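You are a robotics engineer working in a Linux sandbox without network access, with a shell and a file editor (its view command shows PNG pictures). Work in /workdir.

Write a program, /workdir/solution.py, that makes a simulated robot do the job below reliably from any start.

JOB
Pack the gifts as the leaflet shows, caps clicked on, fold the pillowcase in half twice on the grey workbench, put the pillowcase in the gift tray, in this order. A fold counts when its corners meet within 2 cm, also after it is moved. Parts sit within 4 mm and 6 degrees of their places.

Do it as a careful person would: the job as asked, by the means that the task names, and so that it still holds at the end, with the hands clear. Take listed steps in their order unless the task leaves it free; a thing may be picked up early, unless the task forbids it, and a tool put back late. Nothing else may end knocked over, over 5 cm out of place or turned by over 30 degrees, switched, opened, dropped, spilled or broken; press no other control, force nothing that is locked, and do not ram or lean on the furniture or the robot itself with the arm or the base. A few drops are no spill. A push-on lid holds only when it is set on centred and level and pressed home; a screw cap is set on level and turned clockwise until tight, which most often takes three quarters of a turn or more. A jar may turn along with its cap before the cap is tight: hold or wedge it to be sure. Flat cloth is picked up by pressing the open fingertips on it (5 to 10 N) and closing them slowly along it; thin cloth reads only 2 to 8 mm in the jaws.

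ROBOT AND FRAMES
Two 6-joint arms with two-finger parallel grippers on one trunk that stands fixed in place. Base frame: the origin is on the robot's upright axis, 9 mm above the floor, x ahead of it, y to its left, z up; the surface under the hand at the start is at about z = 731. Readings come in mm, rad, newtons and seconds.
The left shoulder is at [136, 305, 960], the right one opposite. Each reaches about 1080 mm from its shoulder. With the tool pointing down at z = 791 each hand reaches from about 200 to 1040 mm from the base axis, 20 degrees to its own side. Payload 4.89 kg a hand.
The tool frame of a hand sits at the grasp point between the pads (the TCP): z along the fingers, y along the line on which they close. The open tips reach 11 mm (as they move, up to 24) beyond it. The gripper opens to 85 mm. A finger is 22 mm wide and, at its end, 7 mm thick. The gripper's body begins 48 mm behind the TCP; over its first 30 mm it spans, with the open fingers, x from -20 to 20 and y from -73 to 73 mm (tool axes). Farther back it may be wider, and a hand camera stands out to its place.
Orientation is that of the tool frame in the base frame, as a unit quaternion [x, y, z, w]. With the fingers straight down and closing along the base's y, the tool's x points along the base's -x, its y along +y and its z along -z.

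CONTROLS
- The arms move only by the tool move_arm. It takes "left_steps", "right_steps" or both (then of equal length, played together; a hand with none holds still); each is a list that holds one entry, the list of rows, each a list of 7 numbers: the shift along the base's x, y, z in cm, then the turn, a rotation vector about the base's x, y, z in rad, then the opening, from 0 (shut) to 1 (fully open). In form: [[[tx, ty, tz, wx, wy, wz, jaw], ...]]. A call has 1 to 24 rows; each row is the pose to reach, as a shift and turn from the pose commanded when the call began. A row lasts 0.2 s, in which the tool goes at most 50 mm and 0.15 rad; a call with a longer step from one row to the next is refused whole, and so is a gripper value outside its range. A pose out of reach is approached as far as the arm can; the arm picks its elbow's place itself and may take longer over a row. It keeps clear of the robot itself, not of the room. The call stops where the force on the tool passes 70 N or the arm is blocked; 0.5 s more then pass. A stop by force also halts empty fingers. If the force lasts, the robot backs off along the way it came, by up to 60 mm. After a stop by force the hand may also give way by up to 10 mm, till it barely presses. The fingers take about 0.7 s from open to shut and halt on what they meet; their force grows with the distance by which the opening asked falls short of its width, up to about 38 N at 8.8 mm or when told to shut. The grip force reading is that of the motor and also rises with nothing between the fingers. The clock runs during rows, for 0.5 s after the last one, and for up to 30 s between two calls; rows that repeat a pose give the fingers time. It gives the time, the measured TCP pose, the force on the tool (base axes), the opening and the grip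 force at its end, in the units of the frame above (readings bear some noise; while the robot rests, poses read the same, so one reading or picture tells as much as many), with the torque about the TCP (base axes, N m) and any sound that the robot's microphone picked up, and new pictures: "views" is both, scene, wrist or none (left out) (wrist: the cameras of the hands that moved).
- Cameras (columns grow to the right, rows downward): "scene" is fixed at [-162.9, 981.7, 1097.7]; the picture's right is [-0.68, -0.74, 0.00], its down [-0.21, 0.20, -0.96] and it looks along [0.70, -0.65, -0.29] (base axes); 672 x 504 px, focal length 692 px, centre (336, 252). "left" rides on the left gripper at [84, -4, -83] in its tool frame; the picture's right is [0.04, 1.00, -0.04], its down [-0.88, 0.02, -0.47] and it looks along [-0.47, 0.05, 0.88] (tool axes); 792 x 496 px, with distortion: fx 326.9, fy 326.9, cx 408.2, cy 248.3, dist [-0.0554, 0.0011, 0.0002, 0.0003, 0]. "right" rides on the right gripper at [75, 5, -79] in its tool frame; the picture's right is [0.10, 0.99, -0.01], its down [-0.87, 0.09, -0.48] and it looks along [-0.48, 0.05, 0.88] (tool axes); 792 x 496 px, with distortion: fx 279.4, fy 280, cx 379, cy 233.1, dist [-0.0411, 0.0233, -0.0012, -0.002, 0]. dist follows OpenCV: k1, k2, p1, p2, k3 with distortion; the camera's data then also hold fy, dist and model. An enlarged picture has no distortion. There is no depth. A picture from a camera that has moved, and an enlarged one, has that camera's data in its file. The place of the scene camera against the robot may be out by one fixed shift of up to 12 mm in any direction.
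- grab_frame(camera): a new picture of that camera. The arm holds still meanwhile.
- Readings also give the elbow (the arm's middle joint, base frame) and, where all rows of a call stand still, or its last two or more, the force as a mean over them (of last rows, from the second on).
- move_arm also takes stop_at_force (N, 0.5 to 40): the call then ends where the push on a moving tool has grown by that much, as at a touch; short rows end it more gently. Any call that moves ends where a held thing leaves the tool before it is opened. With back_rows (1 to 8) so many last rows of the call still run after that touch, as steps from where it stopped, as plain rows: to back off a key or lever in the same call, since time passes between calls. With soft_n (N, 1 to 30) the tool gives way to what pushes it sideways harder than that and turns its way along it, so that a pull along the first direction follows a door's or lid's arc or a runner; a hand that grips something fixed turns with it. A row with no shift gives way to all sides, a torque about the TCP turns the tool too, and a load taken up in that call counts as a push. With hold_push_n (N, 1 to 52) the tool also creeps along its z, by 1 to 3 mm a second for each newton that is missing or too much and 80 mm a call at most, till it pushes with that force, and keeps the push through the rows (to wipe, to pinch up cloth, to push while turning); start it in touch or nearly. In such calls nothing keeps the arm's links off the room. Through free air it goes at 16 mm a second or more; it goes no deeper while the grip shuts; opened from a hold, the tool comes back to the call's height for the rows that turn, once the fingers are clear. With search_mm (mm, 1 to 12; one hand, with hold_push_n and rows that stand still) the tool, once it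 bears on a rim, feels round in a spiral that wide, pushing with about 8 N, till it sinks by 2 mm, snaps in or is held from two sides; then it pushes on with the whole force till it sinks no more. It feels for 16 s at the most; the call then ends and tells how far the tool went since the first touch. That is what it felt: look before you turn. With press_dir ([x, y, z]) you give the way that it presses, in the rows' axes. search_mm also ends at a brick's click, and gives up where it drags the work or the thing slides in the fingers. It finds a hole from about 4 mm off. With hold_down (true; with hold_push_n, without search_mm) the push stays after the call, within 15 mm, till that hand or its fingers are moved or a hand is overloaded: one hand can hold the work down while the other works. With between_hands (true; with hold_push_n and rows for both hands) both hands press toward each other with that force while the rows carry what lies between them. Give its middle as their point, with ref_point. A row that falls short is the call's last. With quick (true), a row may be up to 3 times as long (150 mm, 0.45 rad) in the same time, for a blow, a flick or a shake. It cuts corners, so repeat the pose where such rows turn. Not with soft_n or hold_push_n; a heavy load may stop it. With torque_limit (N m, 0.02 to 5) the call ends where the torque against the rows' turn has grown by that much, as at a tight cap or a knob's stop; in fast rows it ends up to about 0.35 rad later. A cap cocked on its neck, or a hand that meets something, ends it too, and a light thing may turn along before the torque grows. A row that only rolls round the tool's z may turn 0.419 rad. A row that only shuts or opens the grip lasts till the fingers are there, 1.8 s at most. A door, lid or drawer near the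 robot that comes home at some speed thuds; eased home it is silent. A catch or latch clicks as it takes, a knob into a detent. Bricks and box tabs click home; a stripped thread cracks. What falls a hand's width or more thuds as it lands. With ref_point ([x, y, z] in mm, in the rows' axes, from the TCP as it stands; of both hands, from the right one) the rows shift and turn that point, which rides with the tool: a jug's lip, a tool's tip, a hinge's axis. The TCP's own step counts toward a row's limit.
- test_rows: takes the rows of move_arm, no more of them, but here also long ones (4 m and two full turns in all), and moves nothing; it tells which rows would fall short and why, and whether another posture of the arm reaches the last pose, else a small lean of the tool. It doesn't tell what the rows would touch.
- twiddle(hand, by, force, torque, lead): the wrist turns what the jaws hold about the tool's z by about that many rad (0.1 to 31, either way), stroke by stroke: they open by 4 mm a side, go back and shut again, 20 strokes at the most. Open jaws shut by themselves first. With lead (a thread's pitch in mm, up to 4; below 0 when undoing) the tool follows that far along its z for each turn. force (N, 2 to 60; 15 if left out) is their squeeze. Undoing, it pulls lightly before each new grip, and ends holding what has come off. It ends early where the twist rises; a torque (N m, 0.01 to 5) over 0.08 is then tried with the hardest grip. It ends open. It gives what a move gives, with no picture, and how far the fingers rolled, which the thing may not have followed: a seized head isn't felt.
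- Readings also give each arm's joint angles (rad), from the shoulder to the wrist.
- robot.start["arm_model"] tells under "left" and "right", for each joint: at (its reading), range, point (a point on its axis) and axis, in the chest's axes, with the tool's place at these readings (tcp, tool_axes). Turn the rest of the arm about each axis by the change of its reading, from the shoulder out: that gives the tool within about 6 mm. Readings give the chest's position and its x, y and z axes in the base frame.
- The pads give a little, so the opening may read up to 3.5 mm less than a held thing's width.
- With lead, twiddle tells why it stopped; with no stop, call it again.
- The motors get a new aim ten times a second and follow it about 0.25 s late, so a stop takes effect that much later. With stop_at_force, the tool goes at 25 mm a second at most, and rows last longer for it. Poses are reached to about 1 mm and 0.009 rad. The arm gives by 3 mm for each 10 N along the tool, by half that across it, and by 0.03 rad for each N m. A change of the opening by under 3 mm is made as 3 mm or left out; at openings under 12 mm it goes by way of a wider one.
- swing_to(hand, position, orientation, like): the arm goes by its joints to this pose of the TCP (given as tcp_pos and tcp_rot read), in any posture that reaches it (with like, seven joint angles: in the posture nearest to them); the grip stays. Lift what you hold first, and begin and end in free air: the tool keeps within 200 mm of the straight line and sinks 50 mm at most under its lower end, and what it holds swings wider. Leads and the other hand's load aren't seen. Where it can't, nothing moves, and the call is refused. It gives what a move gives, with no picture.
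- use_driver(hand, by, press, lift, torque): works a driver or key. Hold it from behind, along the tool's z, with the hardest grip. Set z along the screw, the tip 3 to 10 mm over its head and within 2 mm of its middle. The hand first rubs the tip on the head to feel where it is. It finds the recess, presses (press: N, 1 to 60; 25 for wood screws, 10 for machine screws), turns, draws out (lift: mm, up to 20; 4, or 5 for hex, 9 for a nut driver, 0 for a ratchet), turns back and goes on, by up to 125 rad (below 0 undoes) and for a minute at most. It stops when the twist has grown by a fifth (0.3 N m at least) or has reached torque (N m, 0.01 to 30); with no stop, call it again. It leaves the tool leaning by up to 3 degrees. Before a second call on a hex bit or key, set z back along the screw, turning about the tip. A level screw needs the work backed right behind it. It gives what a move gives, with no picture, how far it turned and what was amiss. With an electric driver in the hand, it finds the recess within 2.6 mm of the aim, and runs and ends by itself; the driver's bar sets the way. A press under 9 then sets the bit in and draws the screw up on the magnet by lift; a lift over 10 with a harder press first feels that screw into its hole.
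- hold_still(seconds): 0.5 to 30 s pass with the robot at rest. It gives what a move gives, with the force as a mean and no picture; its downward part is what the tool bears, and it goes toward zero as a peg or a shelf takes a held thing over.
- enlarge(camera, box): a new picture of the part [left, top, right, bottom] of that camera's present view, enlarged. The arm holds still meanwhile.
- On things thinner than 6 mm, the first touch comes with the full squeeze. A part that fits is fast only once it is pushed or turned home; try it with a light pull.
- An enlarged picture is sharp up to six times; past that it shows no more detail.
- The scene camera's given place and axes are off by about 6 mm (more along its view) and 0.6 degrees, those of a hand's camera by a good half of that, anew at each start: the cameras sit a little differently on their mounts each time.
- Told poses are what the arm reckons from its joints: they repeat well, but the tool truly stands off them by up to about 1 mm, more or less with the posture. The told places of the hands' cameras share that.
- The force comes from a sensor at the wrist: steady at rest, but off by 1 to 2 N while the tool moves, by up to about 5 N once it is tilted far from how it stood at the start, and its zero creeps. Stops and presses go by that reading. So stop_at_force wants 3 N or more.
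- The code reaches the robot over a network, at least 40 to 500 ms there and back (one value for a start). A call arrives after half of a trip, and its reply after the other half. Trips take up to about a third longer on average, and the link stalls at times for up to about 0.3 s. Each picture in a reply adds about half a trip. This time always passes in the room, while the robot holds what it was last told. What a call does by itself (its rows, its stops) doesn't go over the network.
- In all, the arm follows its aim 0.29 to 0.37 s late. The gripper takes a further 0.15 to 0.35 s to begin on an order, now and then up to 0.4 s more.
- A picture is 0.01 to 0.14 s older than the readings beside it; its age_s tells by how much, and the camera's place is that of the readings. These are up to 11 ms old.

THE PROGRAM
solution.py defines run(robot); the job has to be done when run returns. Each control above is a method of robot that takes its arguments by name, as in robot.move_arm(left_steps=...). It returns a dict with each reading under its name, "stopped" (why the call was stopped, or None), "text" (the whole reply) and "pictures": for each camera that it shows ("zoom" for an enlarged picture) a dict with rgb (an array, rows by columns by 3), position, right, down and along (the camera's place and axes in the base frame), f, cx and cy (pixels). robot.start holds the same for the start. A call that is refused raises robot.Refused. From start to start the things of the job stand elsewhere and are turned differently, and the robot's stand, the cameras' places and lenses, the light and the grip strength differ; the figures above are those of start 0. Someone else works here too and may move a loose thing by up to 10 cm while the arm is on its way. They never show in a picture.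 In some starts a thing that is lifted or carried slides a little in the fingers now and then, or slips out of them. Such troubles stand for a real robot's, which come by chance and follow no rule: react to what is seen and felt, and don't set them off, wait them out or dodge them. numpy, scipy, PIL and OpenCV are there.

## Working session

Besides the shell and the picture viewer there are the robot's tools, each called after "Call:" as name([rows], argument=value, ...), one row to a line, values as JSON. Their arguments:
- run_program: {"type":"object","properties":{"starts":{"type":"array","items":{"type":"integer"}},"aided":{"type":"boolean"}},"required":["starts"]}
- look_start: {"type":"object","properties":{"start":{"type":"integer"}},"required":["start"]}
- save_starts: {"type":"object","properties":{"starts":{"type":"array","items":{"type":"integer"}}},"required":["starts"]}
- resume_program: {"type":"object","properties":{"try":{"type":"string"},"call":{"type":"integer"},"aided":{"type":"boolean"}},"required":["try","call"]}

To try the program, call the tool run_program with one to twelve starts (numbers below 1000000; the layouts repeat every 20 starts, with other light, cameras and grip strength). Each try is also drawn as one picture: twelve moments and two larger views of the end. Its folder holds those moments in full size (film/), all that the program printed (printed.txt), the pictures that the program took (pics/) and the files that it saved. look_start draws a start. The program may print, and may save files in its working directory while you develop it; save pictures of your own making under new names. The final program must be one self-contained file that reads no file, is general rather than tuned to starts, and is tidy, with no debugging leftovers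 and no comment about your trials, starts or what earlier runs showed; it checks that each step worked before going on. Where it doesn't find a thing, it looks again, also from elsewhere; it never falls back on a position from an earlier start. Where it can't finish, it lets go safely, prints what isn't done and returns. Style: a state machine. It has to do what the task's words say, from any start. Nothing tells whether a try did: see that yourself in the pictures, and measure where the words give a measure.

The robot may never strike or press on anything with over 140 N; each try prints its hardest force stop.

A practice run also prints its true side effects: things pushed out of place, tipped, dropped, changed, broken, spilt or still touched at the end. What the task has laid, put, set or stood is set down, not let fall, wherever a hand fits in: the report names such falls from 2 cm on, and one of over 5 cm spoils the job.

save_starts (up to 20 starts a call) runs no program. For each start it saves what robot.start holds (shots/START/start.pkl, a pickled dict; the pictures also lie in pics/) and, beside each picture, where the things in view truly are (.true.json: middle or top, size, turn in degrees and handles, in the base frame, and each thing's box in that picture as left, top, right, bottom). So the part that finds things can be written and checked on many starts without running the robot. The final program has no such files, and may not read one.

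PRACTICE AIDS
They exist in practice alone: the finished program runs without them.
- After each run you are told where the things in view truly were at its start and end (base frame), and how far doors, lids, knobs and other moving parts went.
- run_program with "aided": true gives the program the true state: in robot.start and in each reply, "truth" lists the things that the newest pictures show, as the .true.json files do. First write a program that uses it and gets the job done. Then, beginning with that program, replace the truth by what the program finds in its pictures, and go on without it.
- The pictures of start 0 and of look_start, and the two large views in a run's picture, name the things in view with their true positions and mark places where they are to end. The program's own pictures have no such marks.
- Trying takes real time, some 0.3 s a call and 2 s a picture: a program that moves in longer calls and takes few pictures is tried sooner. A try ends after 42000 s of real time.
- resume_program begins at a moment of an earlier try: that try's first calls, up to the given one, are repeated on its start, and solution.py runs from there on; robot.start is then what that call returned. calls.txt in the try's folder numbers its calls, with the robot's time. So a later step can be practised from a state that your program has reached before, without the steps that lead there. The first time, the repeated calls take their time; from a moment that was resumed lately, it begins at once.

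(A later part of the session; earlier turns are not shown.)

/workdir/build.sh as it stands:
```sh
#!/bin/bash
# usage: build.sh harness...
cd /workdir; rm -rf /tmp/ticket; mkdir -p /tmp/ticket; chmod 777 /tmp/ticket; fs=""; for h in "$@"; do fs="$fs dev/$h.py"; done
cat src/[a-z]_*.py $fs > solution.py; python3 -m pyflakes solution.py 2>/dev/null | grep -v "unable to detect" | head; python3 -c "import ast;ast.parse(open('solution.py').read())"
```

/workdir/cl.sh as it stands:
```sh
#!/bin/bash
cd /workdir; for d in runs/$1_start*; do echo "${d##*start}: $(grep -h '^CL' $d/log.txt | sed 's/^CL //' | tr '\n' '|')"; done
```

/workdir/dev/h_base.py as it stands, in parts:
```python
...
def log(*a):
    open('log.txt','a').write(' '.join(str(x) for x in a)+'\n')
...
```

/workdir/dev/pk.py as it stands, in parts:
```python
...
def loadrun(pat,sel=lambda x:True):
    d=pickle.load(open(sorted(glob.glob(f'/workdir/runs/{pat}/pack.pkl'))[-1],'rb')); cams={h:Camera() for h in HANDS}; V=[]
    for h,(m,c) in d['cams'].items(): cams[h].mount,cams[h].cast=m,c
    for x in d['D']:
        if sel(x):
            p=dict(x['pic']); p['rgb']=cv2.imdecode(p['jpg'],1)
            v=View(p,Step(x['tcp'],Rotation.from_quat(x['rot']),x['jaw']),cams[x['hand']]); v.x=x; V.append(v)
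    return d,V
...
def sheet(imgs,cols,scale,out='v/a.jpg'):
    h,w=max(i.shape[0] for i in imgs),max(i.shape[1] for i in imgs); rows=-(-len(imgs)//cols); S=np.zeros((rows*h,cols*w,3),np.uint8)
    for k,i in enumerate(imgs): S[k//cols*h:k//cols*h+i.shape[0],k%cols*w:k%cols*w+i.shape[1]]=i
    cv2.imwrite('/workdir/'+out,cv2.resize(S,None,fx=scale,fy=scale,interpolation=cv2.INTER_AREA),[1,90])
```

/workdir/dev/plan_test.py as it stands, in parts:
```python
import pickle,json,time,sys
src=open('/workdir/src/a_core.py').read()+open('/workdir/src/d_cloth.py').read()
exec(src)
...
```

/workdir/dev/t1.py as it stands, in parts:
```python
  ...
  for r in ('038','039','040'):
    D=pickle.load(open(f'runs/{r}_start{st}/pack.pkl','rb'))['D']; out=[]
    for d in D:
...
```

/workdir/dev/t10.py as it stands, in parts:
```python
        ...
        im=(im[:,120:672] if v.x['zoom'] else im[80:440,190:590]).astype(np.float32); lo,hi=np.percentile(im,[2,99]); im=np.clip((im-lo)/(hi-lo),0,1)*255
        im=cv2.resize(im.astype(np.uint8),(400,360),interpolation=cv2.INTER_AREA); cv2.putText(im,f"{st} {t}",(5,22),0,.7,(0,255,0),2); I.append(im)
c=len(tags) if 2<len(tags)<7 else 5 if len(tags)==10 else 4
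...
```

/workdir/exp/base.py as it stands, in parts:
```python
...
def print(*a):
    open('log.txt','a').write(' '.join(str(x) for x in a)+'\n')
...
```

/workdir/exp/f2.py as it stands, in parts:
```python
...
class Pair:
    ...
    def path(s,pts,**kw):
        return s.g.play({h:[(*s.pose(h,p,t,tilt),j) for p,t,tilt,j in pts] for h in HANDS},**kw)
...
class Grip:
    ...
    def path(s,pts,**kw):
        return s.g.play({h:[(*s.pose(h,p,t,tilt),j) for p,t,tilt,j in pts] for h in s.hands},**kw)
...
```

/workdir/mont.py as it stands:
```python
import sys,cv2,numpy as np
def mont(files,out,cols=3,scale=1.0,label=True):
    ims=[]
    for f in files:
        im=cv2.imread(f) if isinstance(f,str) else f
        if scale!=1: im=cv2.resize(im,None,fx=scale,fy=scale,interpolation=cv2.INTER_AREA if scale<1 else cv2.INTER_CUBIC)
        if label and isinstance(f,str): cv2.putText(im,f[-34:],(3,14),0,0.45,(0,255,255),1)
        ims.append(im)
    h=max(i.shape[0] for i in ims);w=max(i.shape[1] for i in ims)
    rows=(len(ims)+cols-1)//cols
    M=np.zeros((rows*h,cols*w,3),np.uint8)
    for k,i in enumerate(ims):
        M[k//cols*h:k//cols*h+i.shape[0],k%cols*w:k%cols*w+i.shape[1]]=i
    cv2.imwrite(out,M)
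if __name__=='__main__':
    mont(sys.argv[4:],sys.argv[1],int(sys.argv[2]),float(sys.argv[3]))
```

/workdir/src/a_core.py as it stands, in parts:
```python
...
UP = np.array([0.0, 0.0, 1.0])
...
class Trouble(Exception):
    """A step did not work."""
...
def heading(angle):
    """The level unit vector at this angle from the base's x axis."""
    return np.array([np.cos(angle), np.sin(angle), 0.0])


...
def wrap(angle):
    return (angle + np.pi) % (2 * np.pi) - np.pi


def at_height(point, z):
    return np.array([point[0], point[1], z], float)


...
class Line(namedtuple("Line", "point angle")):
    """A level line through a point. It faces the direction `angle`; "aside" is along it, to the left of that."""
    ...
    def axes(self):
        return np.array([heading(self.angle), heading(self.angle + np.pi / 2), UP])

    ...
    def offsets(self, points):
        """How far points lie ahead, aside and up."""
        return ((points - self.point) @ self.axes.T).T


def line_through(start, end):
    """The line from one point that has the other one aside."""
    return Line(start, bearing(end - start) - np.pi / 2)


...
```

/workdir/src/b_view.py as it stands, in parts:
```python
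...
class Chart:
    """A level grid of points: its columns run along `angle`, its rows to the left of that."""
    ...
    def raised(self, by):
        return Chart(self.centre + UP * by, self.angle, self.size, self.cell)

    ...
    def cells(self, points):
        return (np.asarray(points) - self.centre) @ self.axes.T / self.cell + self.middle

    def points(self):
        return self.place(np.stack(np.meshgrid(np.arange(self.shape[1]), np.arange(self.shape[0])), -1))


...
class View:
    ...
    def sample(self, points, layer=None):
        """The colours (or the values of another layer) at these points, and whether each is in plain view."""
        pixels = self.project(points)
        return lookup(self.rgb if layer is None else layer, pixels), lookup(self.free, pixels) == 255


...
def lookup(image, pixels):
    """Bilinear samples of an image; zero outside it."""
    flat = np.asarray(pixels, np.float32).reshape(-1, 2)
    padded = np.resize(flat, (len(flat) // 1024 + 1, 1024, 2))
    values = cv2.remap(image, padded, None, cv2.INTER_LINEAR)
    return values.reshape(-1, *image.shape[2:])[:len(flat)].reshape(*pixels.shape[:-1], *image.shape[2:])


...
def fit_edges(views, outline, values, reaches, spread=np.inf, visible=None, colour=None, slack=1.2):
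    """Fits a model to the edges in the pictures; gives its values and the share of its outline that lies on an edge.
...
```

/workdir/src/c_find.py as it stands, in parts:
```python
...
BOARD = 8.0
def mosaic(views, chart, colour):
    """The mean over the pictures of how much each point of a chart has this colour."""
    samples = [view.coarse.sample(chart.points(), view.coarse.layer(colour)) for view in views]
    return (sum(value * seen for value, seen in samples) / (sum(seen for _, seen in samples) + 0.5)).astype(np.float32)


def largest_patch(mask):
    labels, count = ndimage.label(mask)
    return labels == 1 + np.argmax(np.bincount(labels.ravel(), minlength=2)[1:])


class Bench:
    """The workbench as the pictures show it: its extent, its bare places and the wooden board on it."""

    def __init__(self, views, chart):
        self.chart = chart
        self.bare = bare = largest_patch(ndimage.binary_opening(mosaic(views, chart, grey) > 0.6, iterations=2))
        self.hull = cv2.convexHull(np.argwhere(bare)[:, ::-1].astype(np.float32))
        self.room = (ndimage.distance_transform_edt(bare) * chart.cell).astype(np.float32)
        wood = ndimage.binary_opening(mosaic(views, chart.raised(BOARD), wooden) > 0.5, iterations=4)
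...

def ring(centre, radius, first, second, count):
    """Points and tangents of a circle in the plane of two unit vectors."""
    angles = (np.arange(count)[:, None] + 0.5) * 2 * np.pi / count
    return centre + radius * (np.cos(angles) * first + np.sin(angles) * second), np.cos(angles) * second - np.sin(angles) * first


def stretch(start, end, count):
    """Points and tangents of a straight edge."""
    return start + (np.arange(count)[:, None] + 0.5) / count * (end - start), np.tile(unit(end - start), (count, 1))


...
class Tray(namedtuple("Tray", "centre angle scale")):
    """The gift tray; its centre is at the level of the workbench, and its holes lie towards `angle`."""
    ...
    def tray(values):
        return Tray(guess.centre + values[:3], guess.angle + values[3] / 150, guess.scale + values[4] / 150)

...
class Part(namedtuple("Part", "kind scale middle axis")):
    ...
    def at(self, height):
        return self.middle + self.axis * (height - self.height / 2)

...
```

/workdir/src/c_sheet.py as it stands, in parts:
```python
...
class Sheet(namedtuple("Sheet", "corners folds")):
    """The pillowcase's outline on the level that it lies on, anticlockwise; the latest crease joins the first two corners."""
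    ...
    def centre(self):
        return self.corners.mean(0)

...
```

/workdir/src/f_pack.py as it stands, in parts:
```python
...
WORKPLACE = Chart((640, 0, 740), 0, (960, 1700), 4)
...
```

```bash
cd /workdir; ./cl.sh 054; grep -h ^CC runs/054_start9/log.txt | tr '\n' '|'; cat > dev/t15.py <<'E'
import sys; sys.path.insert(0,'dev')
from pk import *
run=sys.argv[1]; I=[]
for st in sys.argv[2:]:
    d,V=loadrun(f'{run}_start{st}',lambda x:x['tag']=='FIND_CLOTH'); V=V[:8]; tray=Tray(*V[0].x['tray']); ch=WORKPLACE.raised(tray.centre[2]-740)
    b=Bench(V,ch); S=[v.sample(ch.points()) for v in V]; im=(sum(c*s[...,None].astype(float) for c,s in S)/(sum(s for _,s in S)[...,None]+.01)).astype(np.uint8)[...,::-1].copy()
    for p in ch.cells(b.board).astype(int)[::3]: im[p[1],p[0]]=(0,0,255)
    cv2.drawContours(im,cv2.findContours(b.bare.astype(np.uint8),cv2.RETR_LIST,cv2.CHAIN_APPROX_NONE)[0],-1,(0,255,0),1); I.append(im)
sheet(I,len(I),1.5)
E
python3 dev/t15.py 054 4 2 0 9
```

```text
0: x1.00|edge 5.4 -0.5deg z-1.9|TROUBLE FOLD_ONCE the arms cannot reach where the pillowcase has to go|edge 5.4 -0.5deg z-1.9|TROUBLE FOLD_ONCE the arms cannot reach where the pillowcase has to go|edge 5.4 -0.5deg z-1.9|TROUBLE FOLD_ONCE the arms cannot reach where the pillowcase has to go|
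2: x0.97|edge 5.3 -0.1deg z-0.6|TROUBLE FOLD_ONCE the arms cannot reach where the pillowcase has to go|edge 5.3 -0.1deg z-0.6|TROUBLE FOLD_ONCE the arms cannot reach where the pillowcase has to go|edge 5.4 -0.1deg z-0.6|TROUBLE FOLD_ONCE the arms cannot reach where the pillowcase has to go|
4: x0.93|edge 2.1 0.1deg z-0.0|TROUBLE FOLD_ONCE the arms cannot reach where the pillowcase has to go|edge 2.1 0.1deg z-0.0|TROUBLE FOLD_ONCE the arms cannot reach where the pillowcase has to go|edge 2.0 0.1deg z-0.0|TROUBLE FOLD_ONCE the arms cannot reach where the pillowcase has to go|
9: x1.06|edge 3.3 -0.3deg z0.1|F0 e-1,1|j3/3|F1 2,2 -3,2|j3/3|F2 G14 (s0.73 d12 150x198)|j5/4 0.95 0.2 0.15|t0.31/3|END G13 (s0.73 d7 151x203)|
CC SLID -2,2 0,4 @-33,263|CC SLID -3,2 -2,4 @-32,263|CC TAKE -2,4 0,6 @25,261|CC FOLD -9,37 -2,1 1,4 -12,36 @-221,257|CC FOLD none @-229,452|CC FOLD -9,20 -3,2 0,4 -12,19 @-221,254|CC FOLD none @-232,452|CC SLID 0,7 -1,12 1,14 -4,1 @-230,256|CC SLID 0,7 -1,12 2,14 -4,1 @-229,256|CC TAKE 0,9 -4,13 0,15 -6,2 @30,285|
```

View /workdir/v/a.jpg

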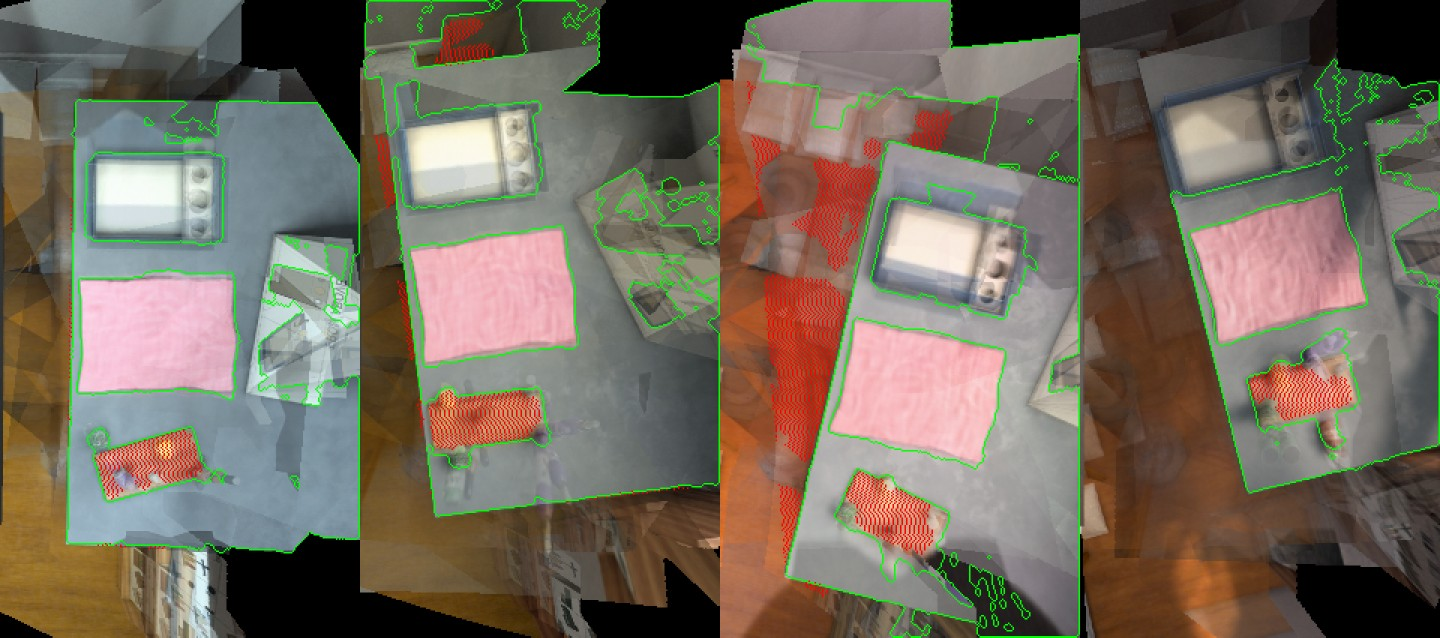

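```bash
cd /workdir; python3 - <<'E'
p='src/c_find.py'; s=open(p).read()
a=s.index("class Bench:"); b=s.index("def ring(")
s=s[:a]+'''def near_border(points, cell):
    """The straight border of a patch of grid points on the robot's side, as a line that faces the robot."""
    def steepest_rise(angle):
        rise = np.convolve(np.bincount(np.maximum(points @ heading(angle) / cell, 0).astype(int)), [1, 1, 1, 0, -1, -1, -1], "same")
        return rise.max(), angle, (rise.argmax() + 0.5) * cell

    _, angle, distance = max(map(steepest_rise, np.radians(np.arange(-40, 40, 0.5))))
    return Line(at_height(heading(angle) * distance, points[0, 2]), angle + np.pi)


class Bench:
    """The workbench as the pictures show it: its extent, its bare places and the wooden board on it."""

    def __init__(self, views, chart):
        self.chart = chart
        bare = largest_patch(ndimage.binary_opening(mosaic(views, chart, grey) > 0.6, iterations=2))
        if not bare.any():
            raise Trouble("the workbench is not in sight")
        self.front = near_border(chart.points()[bare], chart.cell)
        behind = self.front.offsets(chart.points())[0].T < 0
        self.hull = cv2.convexHull(np.argwhere(bare & behind)[:, ::-1].astype(np.float32))
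        self.room = (ndimage.distance_transform_edt(bare & behind) * chart.cell).astype(np.float32)
        wood = ndimage.binary_opening((mosaic(views, chart.raised(BOARD), wooden) > 0.5) & behind, iterations=4)
        self.board = np.reshape([point for point in chart.raised(BOARD).points()[wood] if self.inside(point) > 0], (-1, 3))

    def inside(self, point):
        """How far a point lies within the bench's edges."""
        return cv2.pointPolygonTest(self.hull, self.chart.cells(point).tolist(), True) * self.chart.cell

    def bare_round(self, points):
        return lookup(self.room, self.chart.cells(points))

    def front_edge(self, views):
        """Just where the edge on the robot's side runs."""
        def ends(shifts):
            return self.front.at(shifts[0], -450), self.front.at(shifts[1], 450)

        shifts, support = fit_edges(views, lambda v, eye: stretch(*ends(v), 60), np.zeros(2), (12, 8, 5, 4), colour=pale, slack=2.0)
        if support < 0.45:
            raise Trouble("the front edge of the workbench cannot be made out")
        return line_through(*ends(shifts))


'''+s[b:]
open(p,'w').write(s)
p='src/a_core.py'; s=open(p).read()
s=s.replace("        return ((points - self.point) @ self.axes.T).T\n","        return np.moveaxis((points - self.point) @ self.axes.T, -1, 0)\n")
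open(p,'w').write(s)
p='src/c_find.py'; s=open(p).read()
s=s.replace("self.front.offsets(chart.points())[0].T < 0","self.front.offsets(chart.points())[0] < 0")
open(p,'w').write(s)
E
cat > dev/t16.py <<'E'
import sys; sys.path.insert(0,'dev')
from pk import *
import pk
fe=pk.fit_edges
def spy(*a,**k):
    r=fe(*a,**k); global sup; sup=r[1]; return r
pk.fit_edges=spy
for run in sys.argv[1:]:
  for f in sorted(glob.glob(f'runs/{run}_start*/pack.pkl')):
    d,V=loadrun(f.split('/')[1],lambda x:x['tag']=='SURVEY'); V=V[:8]; T=d['truth']
    if 'grey workbench_top' not in T or len(V)<8: continue
    b0=T['grey workbench_top']; tr=[x['tray'] for x in d['D'] if x['tray']][-1]; ch=WORKPLACE.raised(tr[0][2]-740); b=Bench(V,ch)
    N=b.front.angle; N=N+wrap(4*(np.radians(b0['yaw'])-N))/4; E=Line(np.array(b0['top'])+heading(N)*b0['size'][1]/2,N)
    try: e=b.front_edge(V)
    except Trouble: e=b.front
    bd=T['small gift board']; far=np.linalg.norm((b.board-bd['centre'])[:,:2],axis=1)>190
    print(f.split('/')[1],'rough %.0f %.1f fine %.1f %.1f s%.2f dz %.1f'%(-b.front.offsets(E.point)[0],np.degrees(wrap(b.front.angle-N)),-e.offsets(E.point)[0],np.degrees(wrap(e.angle-N)),sup,tr[0][2]-b0['top'][2]),'board',(~far).sum(),'false',far.sum(),E.offsets(b.board[far])[:2].min(1) if far.any() else '')
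E
python3 dev/t16.py 054 031 032 042
```

```text
054_start0 rough 7 -1.0 fine 5.2 -0.5 s0.80 dz -1.9 board 1912 false 640 [-137.8 -625.3]
054_start2 rough 3 0.0 fine 5.4 -0.1 s0.77 dz -0.6 board 2285 false 946 [-674.  -607.9]
054_start4 rough 1 0.0 fine 2.0 0.1 s0.75 dz -0.0 board 1820 false 79 [-257.4 -599.2]
054_start9 rough 6 -0.5 fine 3.4 -0.3 s0.90 dz 0.1 board 1647 false 1 [-456.6 -599.5]
031_start2002 rough 3 0.0 fine 4.2 -0.1 s0.84 dz -0.0 board 1868 false 673 [-652.5 -598.7]
031_start2005 rough 6 0.0 fine 5.1 0.0 s0.87 dz -0.9 board 2175 false 695 [-239.8  595.5]
031_start2008 rough 5 -0.5 fine 4.7 0.0 s0.83 dz -0.9 board 2148 false 2741 [-421.5 -657.8]
031_start2009 rough 6 -0.5 fine 4.7 -0.3 s0.87 dz -1.0 board 1809 false 365 [-647.3 -614.2]
031_start2010 rough 4 0.5 fine 4.9 0.3 s0.82 dz -0.1 board 1929 false 1938 [-558.2 -602.5]
031_start2014 rough 7 -1.0 fine 4.7 -0.4 s0.83 dz -1.0 board 2356 false 429 [-629.9 -665.9]
031_start2018 rough 6 0.0 fine 4.9 -0.1 s0.80 dz -0.4 board 2351 false 5339 [-756.4 -599.7]
031_start2019 rough 5 0.0 fine 5.2 -0.0 s0.79 dz -0.6 board 2401 false 535 [-478.6 -629.6]
042_start10 rough 4 0.5 fine 6.1 0.3 s0.80 dz -1.2 board 2074 false 79 [-584.1 -600.5]
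042_start12 rough 5 0.0 fine 4.3 0.2 s0.77 dz -0.9 board 2166 false 157 [-624.3 -602. ]
042_start16 rough 4 0.0 fine 4.3 0.3 s0.87 dz -0.1 board 1940 false 142 [-629.  -600.9]
042_start18 rough 6 -0.5 fine 6.0 -0.1 s0.77 dz -1.7 board 2298 false 288 [-673.  -626.3]
042_start2 rough 3 0.0 fine 4.9 -0.1 s0.79 dz -0.4 board 2298 false 888 [-678.4 -604.5]
042_start6 rough 3 0.0 fine 4.4 -0.1 s0.85 dz -1.1 board 1921 false 976 [-426.6 -602.4]
042_start7 rough 6 -0.5 fine 3.7 -0.3 s0.85 dz -1.1 board 1656 false 236 [-597.8 -602.2]
042_start9 rough 6 -0.5 fine 3.4 -0.3 s0.89 dz 0.4 board 1685 false 39 [-473.1 -599.5]
```

```bash
cd /workdir; python3 - <<'E'
p='src/c_find.py'; s=open(p).read()
s=s.replace('''        wood = ndimage.binary_opening((mosaic(views, chart.raised(BOARD), wooden) > 0.5) & behind, iterations=4)
        self.board = np.reshape([point for point in chart.raised(BOARD).points()[wood] if self.inside(point) > 0], (-1, 3))
''','''        wood = ndimage.binary_opening((mosaic(views, chart.raised(BOARD), wooden) > 0.5) & behind, iterations=4)
        self.board = chart.raised(BOARD).points()[islands(wood, bare)]
''')
s=s.replace('''def near_border(''','''def islands(mask, sea):
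    """The patches of a mask that are for a good part surrounded by another one."""
    labels, count = ndimage.label(mask)
    shares = [sea[ndimage.binary_dilation(labels == label, iterations=8) & ~mask].mean() for label in range(1, count + 1)]
    return np.r_[0, shares][labels] > 0.4


def near_border(''')
open(p,'w').write(s)
E
sed -i 's/^for run in sys.argv/isl=pk.islands\ndef spy2(m,sea):\n    labels,count=ndimage.label(m); print([(int((labels==l).sum()),round(float(sea[ndimage.binary_dilation(labels == l, iterations=8) \& ~m].mean()),2)) for l in range(1,count+1) if sea[ndimage.binary_dilation(labels == l, iterations=8) \& ~m].mean()>.25],end=" "); return isl(m,sea)\npk.islands=spy2\nfor run in sys.argv/' dev/t16.py; python3 dev/t16.py 054 031 032 042 | sed 's/rough.*dz//'
```

```text
[(549, 0.26), (1912, 0.5), (150, 0.38)] 054_start0  -1.9 board 1912 false 0 
[(740, 0.5), (2285, 0.58), (4578, 0.27)] 054_start2  -0.6 board 2285 false 740 [-304.1  592.2]
[(698, 0.35), (1820, 0.66), (3491, 0.27)] 054_start4  -0.0 board 1820 false 0 
[(1647, 0.45), (187, 0.3)] 054_start9  0.1 board 1647 false 0 
[(390, 0.41), (184, 0.28), (1868, 0.43)] 031_start2002  -0.0 board 1868 false 390 [-304.6  592.7]
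[(695, 0.35), (2175, 0.7)] 031_start2005  -0.9 board 2175 false 0 
[(2148, 0.69), (1823, 0.28)] 031_start2008  -0.9 board 2148 false 0 
[(1809, 0.49), (275, 0.29), (2719, 0.28)] 031_start2009  -1.0 board 1809 false 0 
[(887, 0.37), (1827, 0.62)] 031_start2010  -0.1 board 1827 false 0 
[(2356, 0.68), (1900, 0.29)] 031_start2014  -1.0 board 2356 false 0 
[(737, 0.41), (366, 0.7), (2351, 0.61), (2773, 0.28), (1270, 0.26)] 031_start2018  -0.4 board 2351 false 1103 [-635.4  136.7]
[(1190, 0.37), (2401, 0.64), (3037, 0.27), (225, 0.26)] 031_start2019  -0.6 board 2401 false 0 
[(2074, 0.61), (92, 0.27), (76, 0.29), (50, 0.31)] 042_start10  -1.2 board 2074 false 0 
[(41, 0.38), (2088, 0.52), (78, 0.3), (3960, 0.28)] 042_start12  -0.9 board 2088 false 0 
[(1940, 0.58)] 042_start16  -0.1 board 1940 false 0 
[(2298, 0.62)] 042_start18  -1.7 board 2298 false 0 
[(729, 0.5), (2298, 0.59), (4561, 0.27)] 042_start2  -0.4 board 2298 false 729 [-303.7  591.6]
[(1921, 0.65), (261, 0.27)] 042_start6  -1.1 board 1921 false 0 
[(1656, 0.55)] 042_start7  -1.1 board 1656 false 0 
[(1635, 0.45), (227, 0.35)] 042_start9  0.4 board 1635 false 0 
```

```bash
cd /workdir; python3 - <<'E'
p='src/c_find.py'; s=open(p).read()
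a=s.index("def islands("); b=s.index("def near_border(")
s=s[:a]+'''def island(mask, sea, size):
    """The patch of a mask that is best surrounded by another one; patches of less than `size` cells count less."""
    labels, count = ndimage.label(mask)
    return max((labels == label for label in range(1, count + 1)), default=mask,
               key=lambda patch: min(patch.sum(), size) * sea[ndimage.binary_dilation(patch, iterations=8) & ~patch].mean())


'''+s[b:]
s=s.replace("[islands(wood, bare)]","[island(wood, bare, (155 / chart.cell) ** 2)]")
open(p,'w').write(s)
s=open('dev/t16.py').read(); a=s.index('isl=pk'); b=s.index('for run in'); open('dev/t16.py','w').write(s[:a]+s[b:])
E
python3 dev/t16.py 054 031 032 042 | sed 's/.*board//' | tr '\n' '|'; ./build.sh h_base h_job x1 x2
```

```text
 1912 false 0 | 2285 false 0 | 1820 false 0 | 1647 false 0 | 1868 false 0 | 2175 false 0 | 2148 false 0 | 1809 false 0 | 1827 false 0 | 2356 false 0 | 2351 false 0 | 2401 false 0 | 2074 false 0 | 2088 false 0 | 1940 false 0 | 2298 false 0 | 2298 false 0 | 1921 false 0 | 1656 false 0 | 1635 false 0 |
```

Call:
run_program(starts=[4,12,2,0], aided=true)

```text
start 4: the program ran to its end; ended at 228 s after 110 calls; force stops 0; side effects: none; picture: runs/055_start4/film.png
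truly, at the start (base frame, mm): pillow mist bottle middle [480.0, 418.0, 795.0], turned -55.0 degrees; sleep balm jar middle [420.0, 324.0, 759.0], turned -165.0 degrees; lavender oil bottle middle [671.0, 408.0, 784.0], turned -78.0 degrees; white spray cap middle [567.0, 419.0, 759.0], turned 160.0 degrees; balm lid middle [593.0, 349.0, 754.0], turned -82.0 degrees; pillowcase middle [576.0, 43.0, 738.0], its own corners [[369.0, 198.0, 739.0], [372.0, -104.0, 739.0], [774.0, -105.0, 740.0], [772.0, 196.0, 739.0]], 100% lying open; grey workbench top [751.0, 16.0, 738.0], turned -89.0 degrees; gift tray top [525.0, -323.0, 742.0], turned -89.0 degrees; gift tray middle [562.0, -323.0, 757.0], turned -89.0 degrees; small gift board middle [555.0, 390.0, 742.0], turned -106.0 degrees; gift set leaflet middle [945.0, 4.0, 875.0], turned -80.0 degrees
truly, at the end (base frame, mm): pillow mist bottle middle [480.0, 418.0, 795.0], turned -55.0 degrees; sleep balm jar middle [420.0, 324.0, 759.0], turned -165.0 degrees; lavender oil bottle middle [671.0, 408.0, 784.0], turned -78.0 degrees; white spray cap middle [567.0, 419.0, 759.0], turned 160.0 degrees; balm lid middle [593.0, 349.0, 754.0], turned -82.0 degrees; pillowcase middle [516.0, -329.0, 751.0], its own corners [[427.0, -260.0, 746.0], [436.0, -255.0, 742.0], [430.0, -255.0, 744.0], [432.0, -254.0, 745.0]], 24% lying open; grey workbench top [751.0, 16.0, 738.0], turned -89.0 degrees; gift tray top [525.0, -323.0, 742.0], turned -89.0 degrees; small gift board middle [555.0, 390.0, 742.0], turned -106.0 degrees; gift tray middle [562.0, -323.0, 757.0], turned -89.0 degrees

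start 12: the program ran to its end; ended at 240 s after 108 calls; force stops 0; side effects: none; picture: runs/055_start12/film.png
truly, at the start (base frame, mm): pillow mist bottle middle [539.0, 95.0, 803.0], turned -4.0 degrees; sleep balm jar middle [502.0, 199.0, 772.0], turned 177.0 degrees; lavender oil bottle middle [641.0, 201.0, 790.0], turned -66.0 degrees; white spray cap middle [751.0, 102.0, 763.0], turned -3.0 degrees; balm lid middle [798.0, 147.0, 756.0], turned -66.0 degrees; pillowcase middle [602.0, -167.0, 740.0], its own corners [[441.0, 35.0, 740.0], [367.0, -257.0, 740.0], [756.0, -361.0, 742.0], [830.0, -69.0, 740.0]], 100% lying open; grey workbench top [764.0, -238.0, 740.0], turned -104.0 degrees; gift tray top [453.0, -507.0, 744.0], turned -104.0 degrees; small gift board middle [649.0, 142.0, 744.0], turned -92.0 degrees; gift set leaflet middle [958.0, -319.0, 874.0], turned -104.0 degrees; gift tray middle [495.0, -517.0, 761.0], turned -104.0 degrees
truly, at the end (base frame, mm): pillow mist bottle middle [539.0, 95.0, 803.0], turned -4.0 degrees; lavender oil bottle middle [641.0, 201.0, 790.0], turned -66.0 degrees; white spray cap middle [751.0, 102.0, 763.0], turned -3.0 degrees; balm lid middle [798.0, 147.0, 756.0], turned -66.0 degrees; pillowcase middle [432.0, -503.0, 748.0], its own corners [[362.0, -416.0, 749.0], [358.0, -413.0, 745.0], [364.0, -414.0, 747.0], [365.0, -411.0, 748.0]], 25% lying open; gift tray top [453.0, -507.0, 744.0], turned -104.0 degrees; gift tray middle [495.0, -517.0, 761.0], turned -104.0 degrees

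start 2: the program ran to its end; ended at 244 s after 106 calls; force stops 0; side effects: none; picture: runs/055_start2/film.png
truly, at the start (base frame, mm): pillow mist bottle middle [635.0, 298.0, 797.0], turned -36.0 degrees; sleep balm jar middle [423.0, 363.0, 765.0], turned 90.0 degrees; lavender oil bottle middle [471.0, 255.0, 786.0], turned 107.0 degrees; white spray cap middle [612.0, 198.0, 761.0], turned 61.0 degrees; balm lid middle [395.0, 218.0, 755.0], turned -38.0 degrees; pillowcase middle [519.0, -63.0, 740.0], its own corners [[335.0, 120.0, 740.0], [295.0, -179.0, 740.0], [694.0, -237.0, 741.0], [734.0, 61.0, 740.0]], 100% lying open; grey workbench top [688.0, -114.0, 739.0], turned -97.0 degrees; gift tray top [415.0, -418.0, 743.0], turned -97.0 degrees; gift set leaflet middle [905.0, -176.0, 870.0], turned -117.0 degrees; small gift board middle [497.0, 267.0, 743.0], turned -97.0 degrees; gift tray middle [453.0, -423.0, 758.0], turned -97.0 degrees
truly, at the end (base frame, mm): pillow mist bottle middle [635.0, 298.0, 797.0], turned -36.0 degrees; sleep balm jar middle [423.0, 363.0, 765.0], turned 90.0 degrees; lavender oil bottle middle [471.0, 255.0, 786.0], turned 107.0 degrees; white spray cap middle [612.0, 198.0, 761.0], turned 61.0 degrees; balm lid middle [395.0, 218.0, 755.0], turned -38.0 degrees; pillowcase middle [391.0, -415.0, 747.0], its own corners [[323.0, -339.0, 749.0], [306.0, -335.0, 746.0], [315.0, -333.0, 746.0], [318.0, -333.0, 747.0]], 25% lying open; grey workbench top [688.0, -114.0, 739.0], turned -97.0 degrees; gift tray top [415.0, -418.0, 743.0], turned -97.0 degrees; gift tray middle [453.0, -423.0, 758.0], turned -97.0 degrees; small gift board middle [497.0, 267.0, 743.0], turned -97.0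 degrees

start 0: the program ran to its end; ended at 235 s after 108 calls; force stops 0; side effects: none; picture: runs/055_start0/film.png
truly, at the start (base frame, mm): pillow mist bottle middle [692.0, 629.0, 791.0], turned -49.0 degrees; sleep balm jar middle [500.0, 507.0, 761.0], turned 4.0 degrees; lavender oil bottle middle [606.0, 560.0, 779.0], turned 139.0 degrees; white spray cap middle [718.0, 522.0, 753.0], turned -111.0 degrees; balm lid middle [599.0, 443.0, 747.0], turned 126.0 degrees; pillowcase middle [688.0, 191.0, 731.0], its own corners [[452.0, 298.0, 732.0], [520.0, 4.0, 732.0], [914.0, 90.0, 733.0], [846.0, 383.0, 732.0]], 100% lying open; grey workbench top [865.0, 203.0, 731.0], turned -76.0 degrees; gift tray top [715.0, -178.0, 735.0], turned -76.0 degrees; small gift board middle [616.0, 522.0, 735.0], turned -65.0 degrees
truly, at the end (base frame, mm): pillow mist bottle middle [692.0, 629.0, 791.0], turned -49.0 degrees; sleep balm jar middle [500.0, 507.0, 761.0], turned 4.0 degrees; lavender oil bottle middle [606.0, 560.0, 779.0], turned 139.0 degrees; white spray cap middle [718.0, 522.0, 753.0], turned -111.0 degrees; balm lid middle [599.0, 443.0, 747.0], turned 126.0 degrees; pillowcase middle [706.0, -176.0, 739.0], its own corners [[600.0, -138.0, 741.0], [600.0, -134.0, 736.0], [600.0, -134.0, 737.0], [599.0, -134.0, 739.0]], 25% lying open; grey workbench top [865.0, 203.0, 731.0], turned -76.0 degrees; gift tray top [715.0, -178.0, 735.0], turned -76.0 degrees; small gift board middle [616.0, 522.0, 735.0], turned -65.0 degrees
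```

```bash
cd /workdir; cat > cl.sh <<'E'
#!/bin/bash
cd /workdir; for d in runs/$1_start${3:-*}; do echo "${d##*start}: $(grep -hE "^C[L$2]" $d/log.txt | sed 's/^C. //' | tr '\n' '|')"; done
E
./cl.sh 055 C
```

```text
0: x1.00|edge 5.5 -0.5deg z-1.3|F0 e-1,-1|j3/2|F1 0,-1 -2,-4|SLID 0,-2 -1,-2 @-91,300|SLID -1,-1 -2,-1 @-91,299|TAKE -6,5 -6,5 @27,397|j2/3|FOLD 6,37 1,2 3,0 5,36 @-221,407|FOLD none @-220,609|FOLD -2,19 0,1 2,0 -4,18 @-220,406|FOLD none @-223,607|F2 G5 (s0.88 d15 147x200)|SLID 0,2 -2,3 1,2 -1,-1 @-221,404|SLID 0,2 -2,3 1,1 -1,-1 @-221,404|TAKE -4,7 -8,7 -6,5 -3,3 @29,433|j4/4 0.50 0.2 0.00|t0.48/2|END G6 (s0.65 d14 146x205)|
12: x1.07|edge 4.3 0.2deg z-0.5|F0 e-2,1|j2/2|F1 1,-3 -4,-1|SLID 2,0 -2,2 @-37,319|SLID 1,2 -2,3 @-36,318|TAKE -4,7 -5,8 @28,312|j3/3|FOLD -1,35 -3,1 1,2 -3,34 @-221,317|FOLD none @-224,516|FOLD -8,19 -5,2 -1,3 -10,17 @-221,316|FOLD none @-226,520|F2 G7 (s0.84 d14 145x199)|SLID -5,5 -4,5 0,6 -5,0 @-222,316|SLID -5,4 -4,4 0,5 -5,0 @-222,316|TAKE -3,7 -6,5 -3,7 -4,3 @24,342|j6/4 0.50 0.1 0.45|t0.48/0|END G8 (s0.71 d18 160x193)|
2: x0.96|edge 5.1 -0.0deg z-0.3|F0 e0,0|j3/2|F1 -1,-1 -2,-2|SLID -2,0 -3,-1 @-30,316|SLID -2,-1 -3,-2 @-30,316|TAKE -6,3 -4,2 @26,292|j3/2|FOLD -4,33 -1,0 3,1 -4,32 @-219,290|FOLD none @-230,491|FOLD -6,17 -3,1 1,1 -5,17 @-219,289|FOLD none @-234,490|F2 G6 (s0.88 d13 147x201)|SLID -4,2 -5,-1 -1,-1 -2,0 @-217,288|SLID -4,2 -4,-1 0,-1 -1,0 @-218,288|TAKE -5,9 -10,6 -7,6 -4,7 @29,317|j5/12 0.35 -0.2 0.15|t0.64/1|END G18 (s0.71 d17 170x236)|
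4: x0.94|edge 2.8 0.1deg z-0.6|F0 e-1,2|j2/2|F1 1,0 -3,-1|SLID -2,4 -2,5 @-34,299|SLID -2,5 -2,6 @-33,297|TAKE -3,9 -3,10 @27,296|j2/3|FOLD -7,33 -6,0 -3,0 -9,33 @-221,297|FOLD none @-225,499|FOLD -10,15 -7,0 -4,1 -12,15 @-222,296|FOLD none @-227,499|F2 G6 (s0.84 d11 149x201)|SLID -7,3 -7,3 -4,4 -7,1 @-225,297|SLID -8,4 -8,4 -5,5 -8,2 @-225,296|TAKE -5,9 -6,7 -3,8 -6,6 @24,322|j4/6 0.50 0.2 0.00|t0.50/2|END G11 (s0.71 d24 165x222)|
```

```bash
cd /workdir; cat > dev/t17.py <<'E'
# top-down rectified crops of the cloth: run tag[:hand][#n],... starts
import sys; sys.path.insert(0,'dev')
from pk import *
run=sys.argv[1]; tags=sys.argv[2].split(','); I=[]
for st in sys.argv[3:] or sorted(f.split('start')[1] for f in glob.glob(f'runs/{run}_start*')):
    r,st=st.split('/') if '/' in st else (run,st)
    d,V=loadrun(f'{r}_start{st}',lambda x:any(x['tag'].startswith(t.split('#')[0].split(':')[0]) for t in tags))
    for t in tags:
        t,*n=t.split('#'); t,*h=t.split(':'); W=[v for v in V if v.x['tag'].startswith(t) and v.x['hand'][0]==(h or 'r')[0]]; n=int(n[0]) if n else 0
        if len(W)<=n or not W: I.append(np.zeros((10,10,3),np.uint8)); continue
        v=W[n]; sh=Sheet(*v.x['sheet']); a=v.x['tray'][1]; ch=Chart(sh.centre+UP*5,a-np.pi/2,(300,300) if sh.folds==2 else (420,420),(300 if sh.folds==2 else 420)/360)
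        im=v.sample(ch.points())[0][::-1,:,::-1].astype(np.float32); lo,hi=np.percentile(im[im.sum(-1)>0],[3,99.5]); im=(np.clip((im-lo)/(hi-lo),0,1)**1.6*255).astype(np.uint8).copy()
        cv2.putText(im,f"{st} {t}",(5,18),0,.55,(0,255,0),2); I.append(im)
c=len(tags) if 2<len(tags)<6 else 4 if len(tags)==2 else 5
sheet(I,c,1)
E
python3 dev/t17.py 055 'SLIDE:r#1,CHECK_TRAY#1' 0 2 4 12 054/9
```

```text
(no output)
```

View /workdir/v/a.jpg

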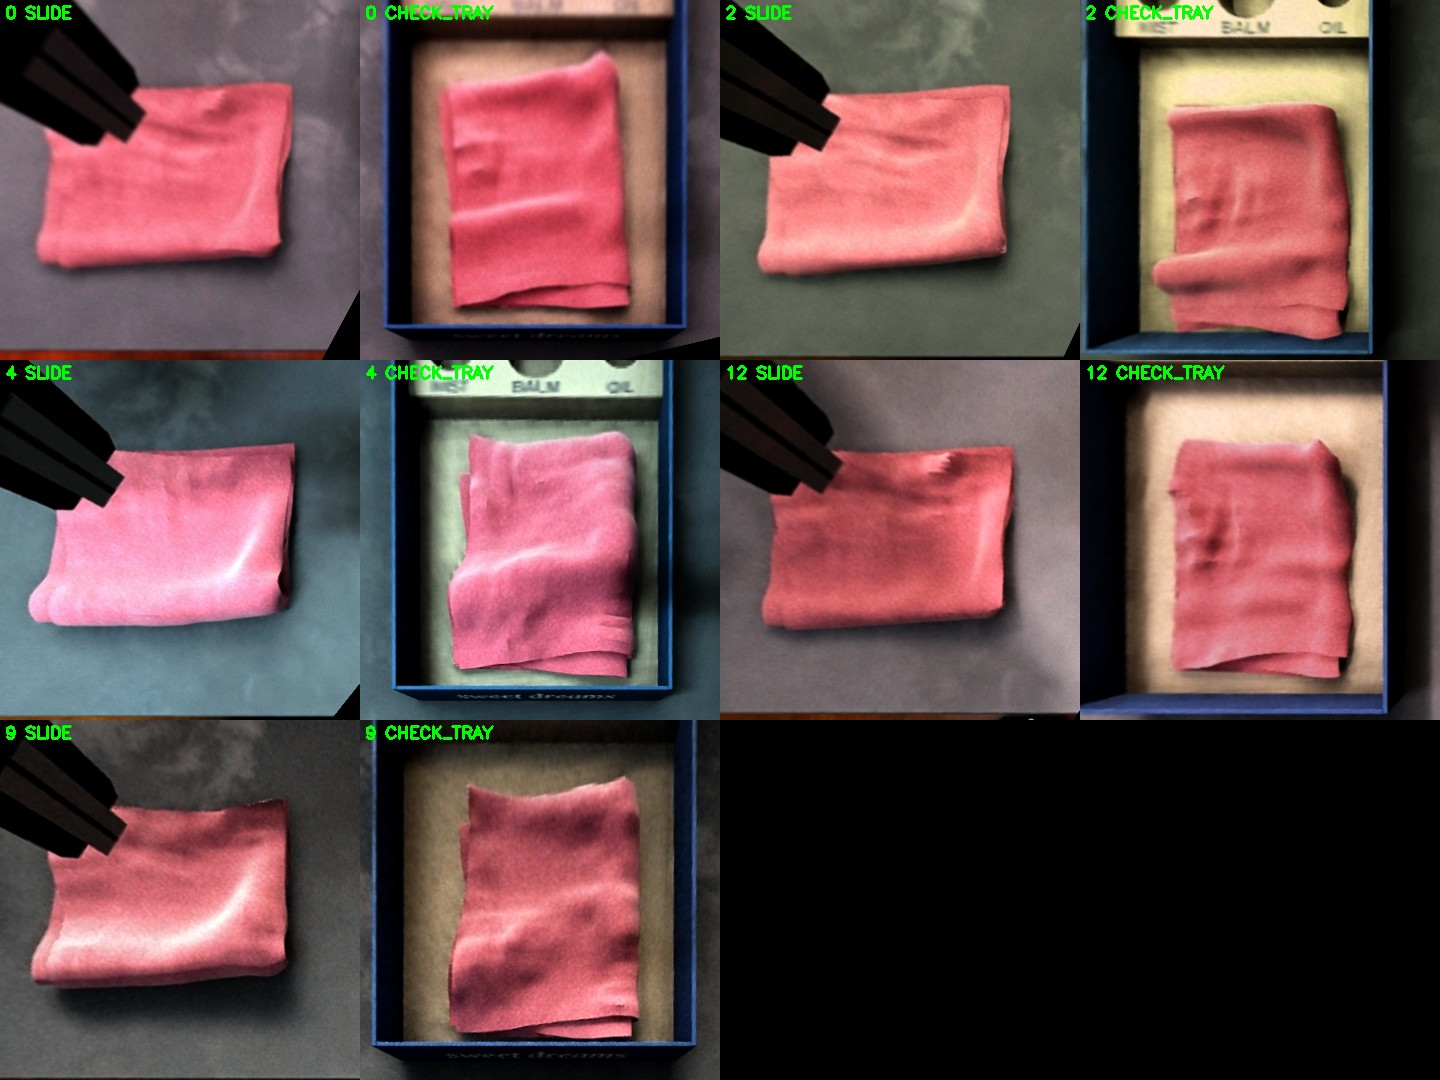

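```bash
cd /workdir; python3 dev/t17.py 055 'CHECK_TRAY#0,CHECK_TRAY#2' 0 2 4 12 054/9
```

```text
(no output)
```

View /workdir/v/a.jpg

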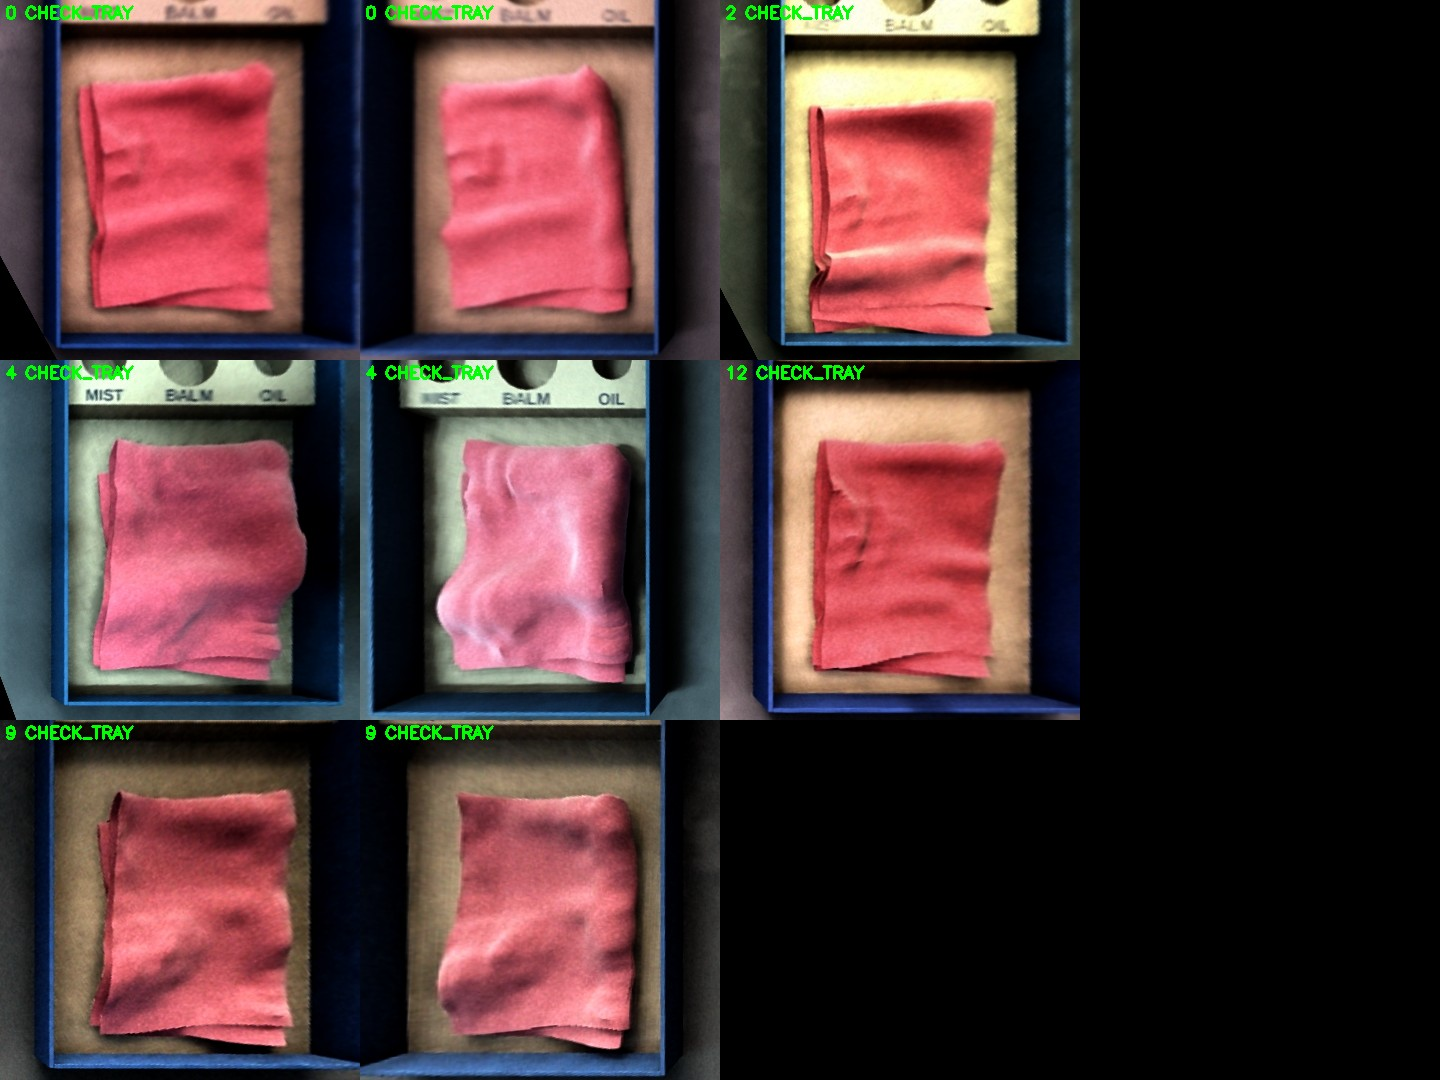

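```bash
cd /workdir; python3 - <<'E'
import sys; sys.path.insert(0,'dev')
from pk import *
I=[]
for r in ('055_start0','055_start2','055_start4','055_start12','054_start9'):
    d,V=loadrun(r,lambda x:x['tag']=='LAY_IN_TRAY')
    x=V[1].x; t=x['truth']['pillowcase']; tip=x['tcp']+Rotation.from_quat(x['rot']).apply([0,0,24]); L=Line(tip,x['tray'][1])
    print(r,{k:v for k,v in t.items() if k in('size','top_z','bottom_z')},tip,L.offsets(np.array(t['centre'])),L.offsets(np.array(t['own_corners'])).T.round().tolist())
    I+=[v.rgb[...,::-1] for v in V]
print(t.keys())
sheet(I[:6]+I[8:],4,.55)
E
ls runs/055_start2/film
```

```text
055_start0 {'top_z': 995.0} [ 783.4 -226.8  967.4] [ 10.7  67.2 -67.4] [[-12.0, 131.0, 28.0], [-11.0, 133.0, 19.0], [-11.0, 134.0, 22.0], [-13.0, 135.0, 27.0]]
055_start2 {'top_z': 1009.0} [ 456.2 -486.7  976.4] [  2.2  62.5 -68.4] [[-7.0, 132.0, 25.0], [-7.0, 135.0, 16.0], [-8.0, 135.0, 20.0], [-9.0, 134.0, 25.0]]
055_start4 {'top_z': 1003.0} [ 574.4 -383.9  974.7] [  8.8  59.8 -67.7] [[-12.0, 132.0, 23.0], [-10.0, 133.0, 16.0], [-12.0, 132.0, 21.0], [-11.0, 135.0, 20.0]]
055_start12 {'top_z': 1006.0} [ 501.2 -583.8  978.3] [ -1.8  61.2 -67.3] [[-9.0, 132.0, 17.0], [-8.0, 131.0, 8.0], [-10.0, 132.0, 14.0], [-8.0, 135.0, 12.0]]
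054_start9 {'top_z': 1010.0} [ 583.5 -554.3  982.4] [ 14.   52.3 -56.4] [[-28.0, 131.0, 21.0], [-22.0, 124.0, 13.0], [-25.0, 122.0, 17.0], [-20.0, 134.0, 14.0]]
dict_keys(['name', 'centre', 'corners', 'top_z', 'own_corners', 'lies_open'])
00_0s.png
01_19s.png
02_36s.png
03_56s.png
04_79s.png
05_94s.png
06_114s.png
07_130s.png
08_156s.png
09_186s.png
10_210s.png
11_244s.png
```

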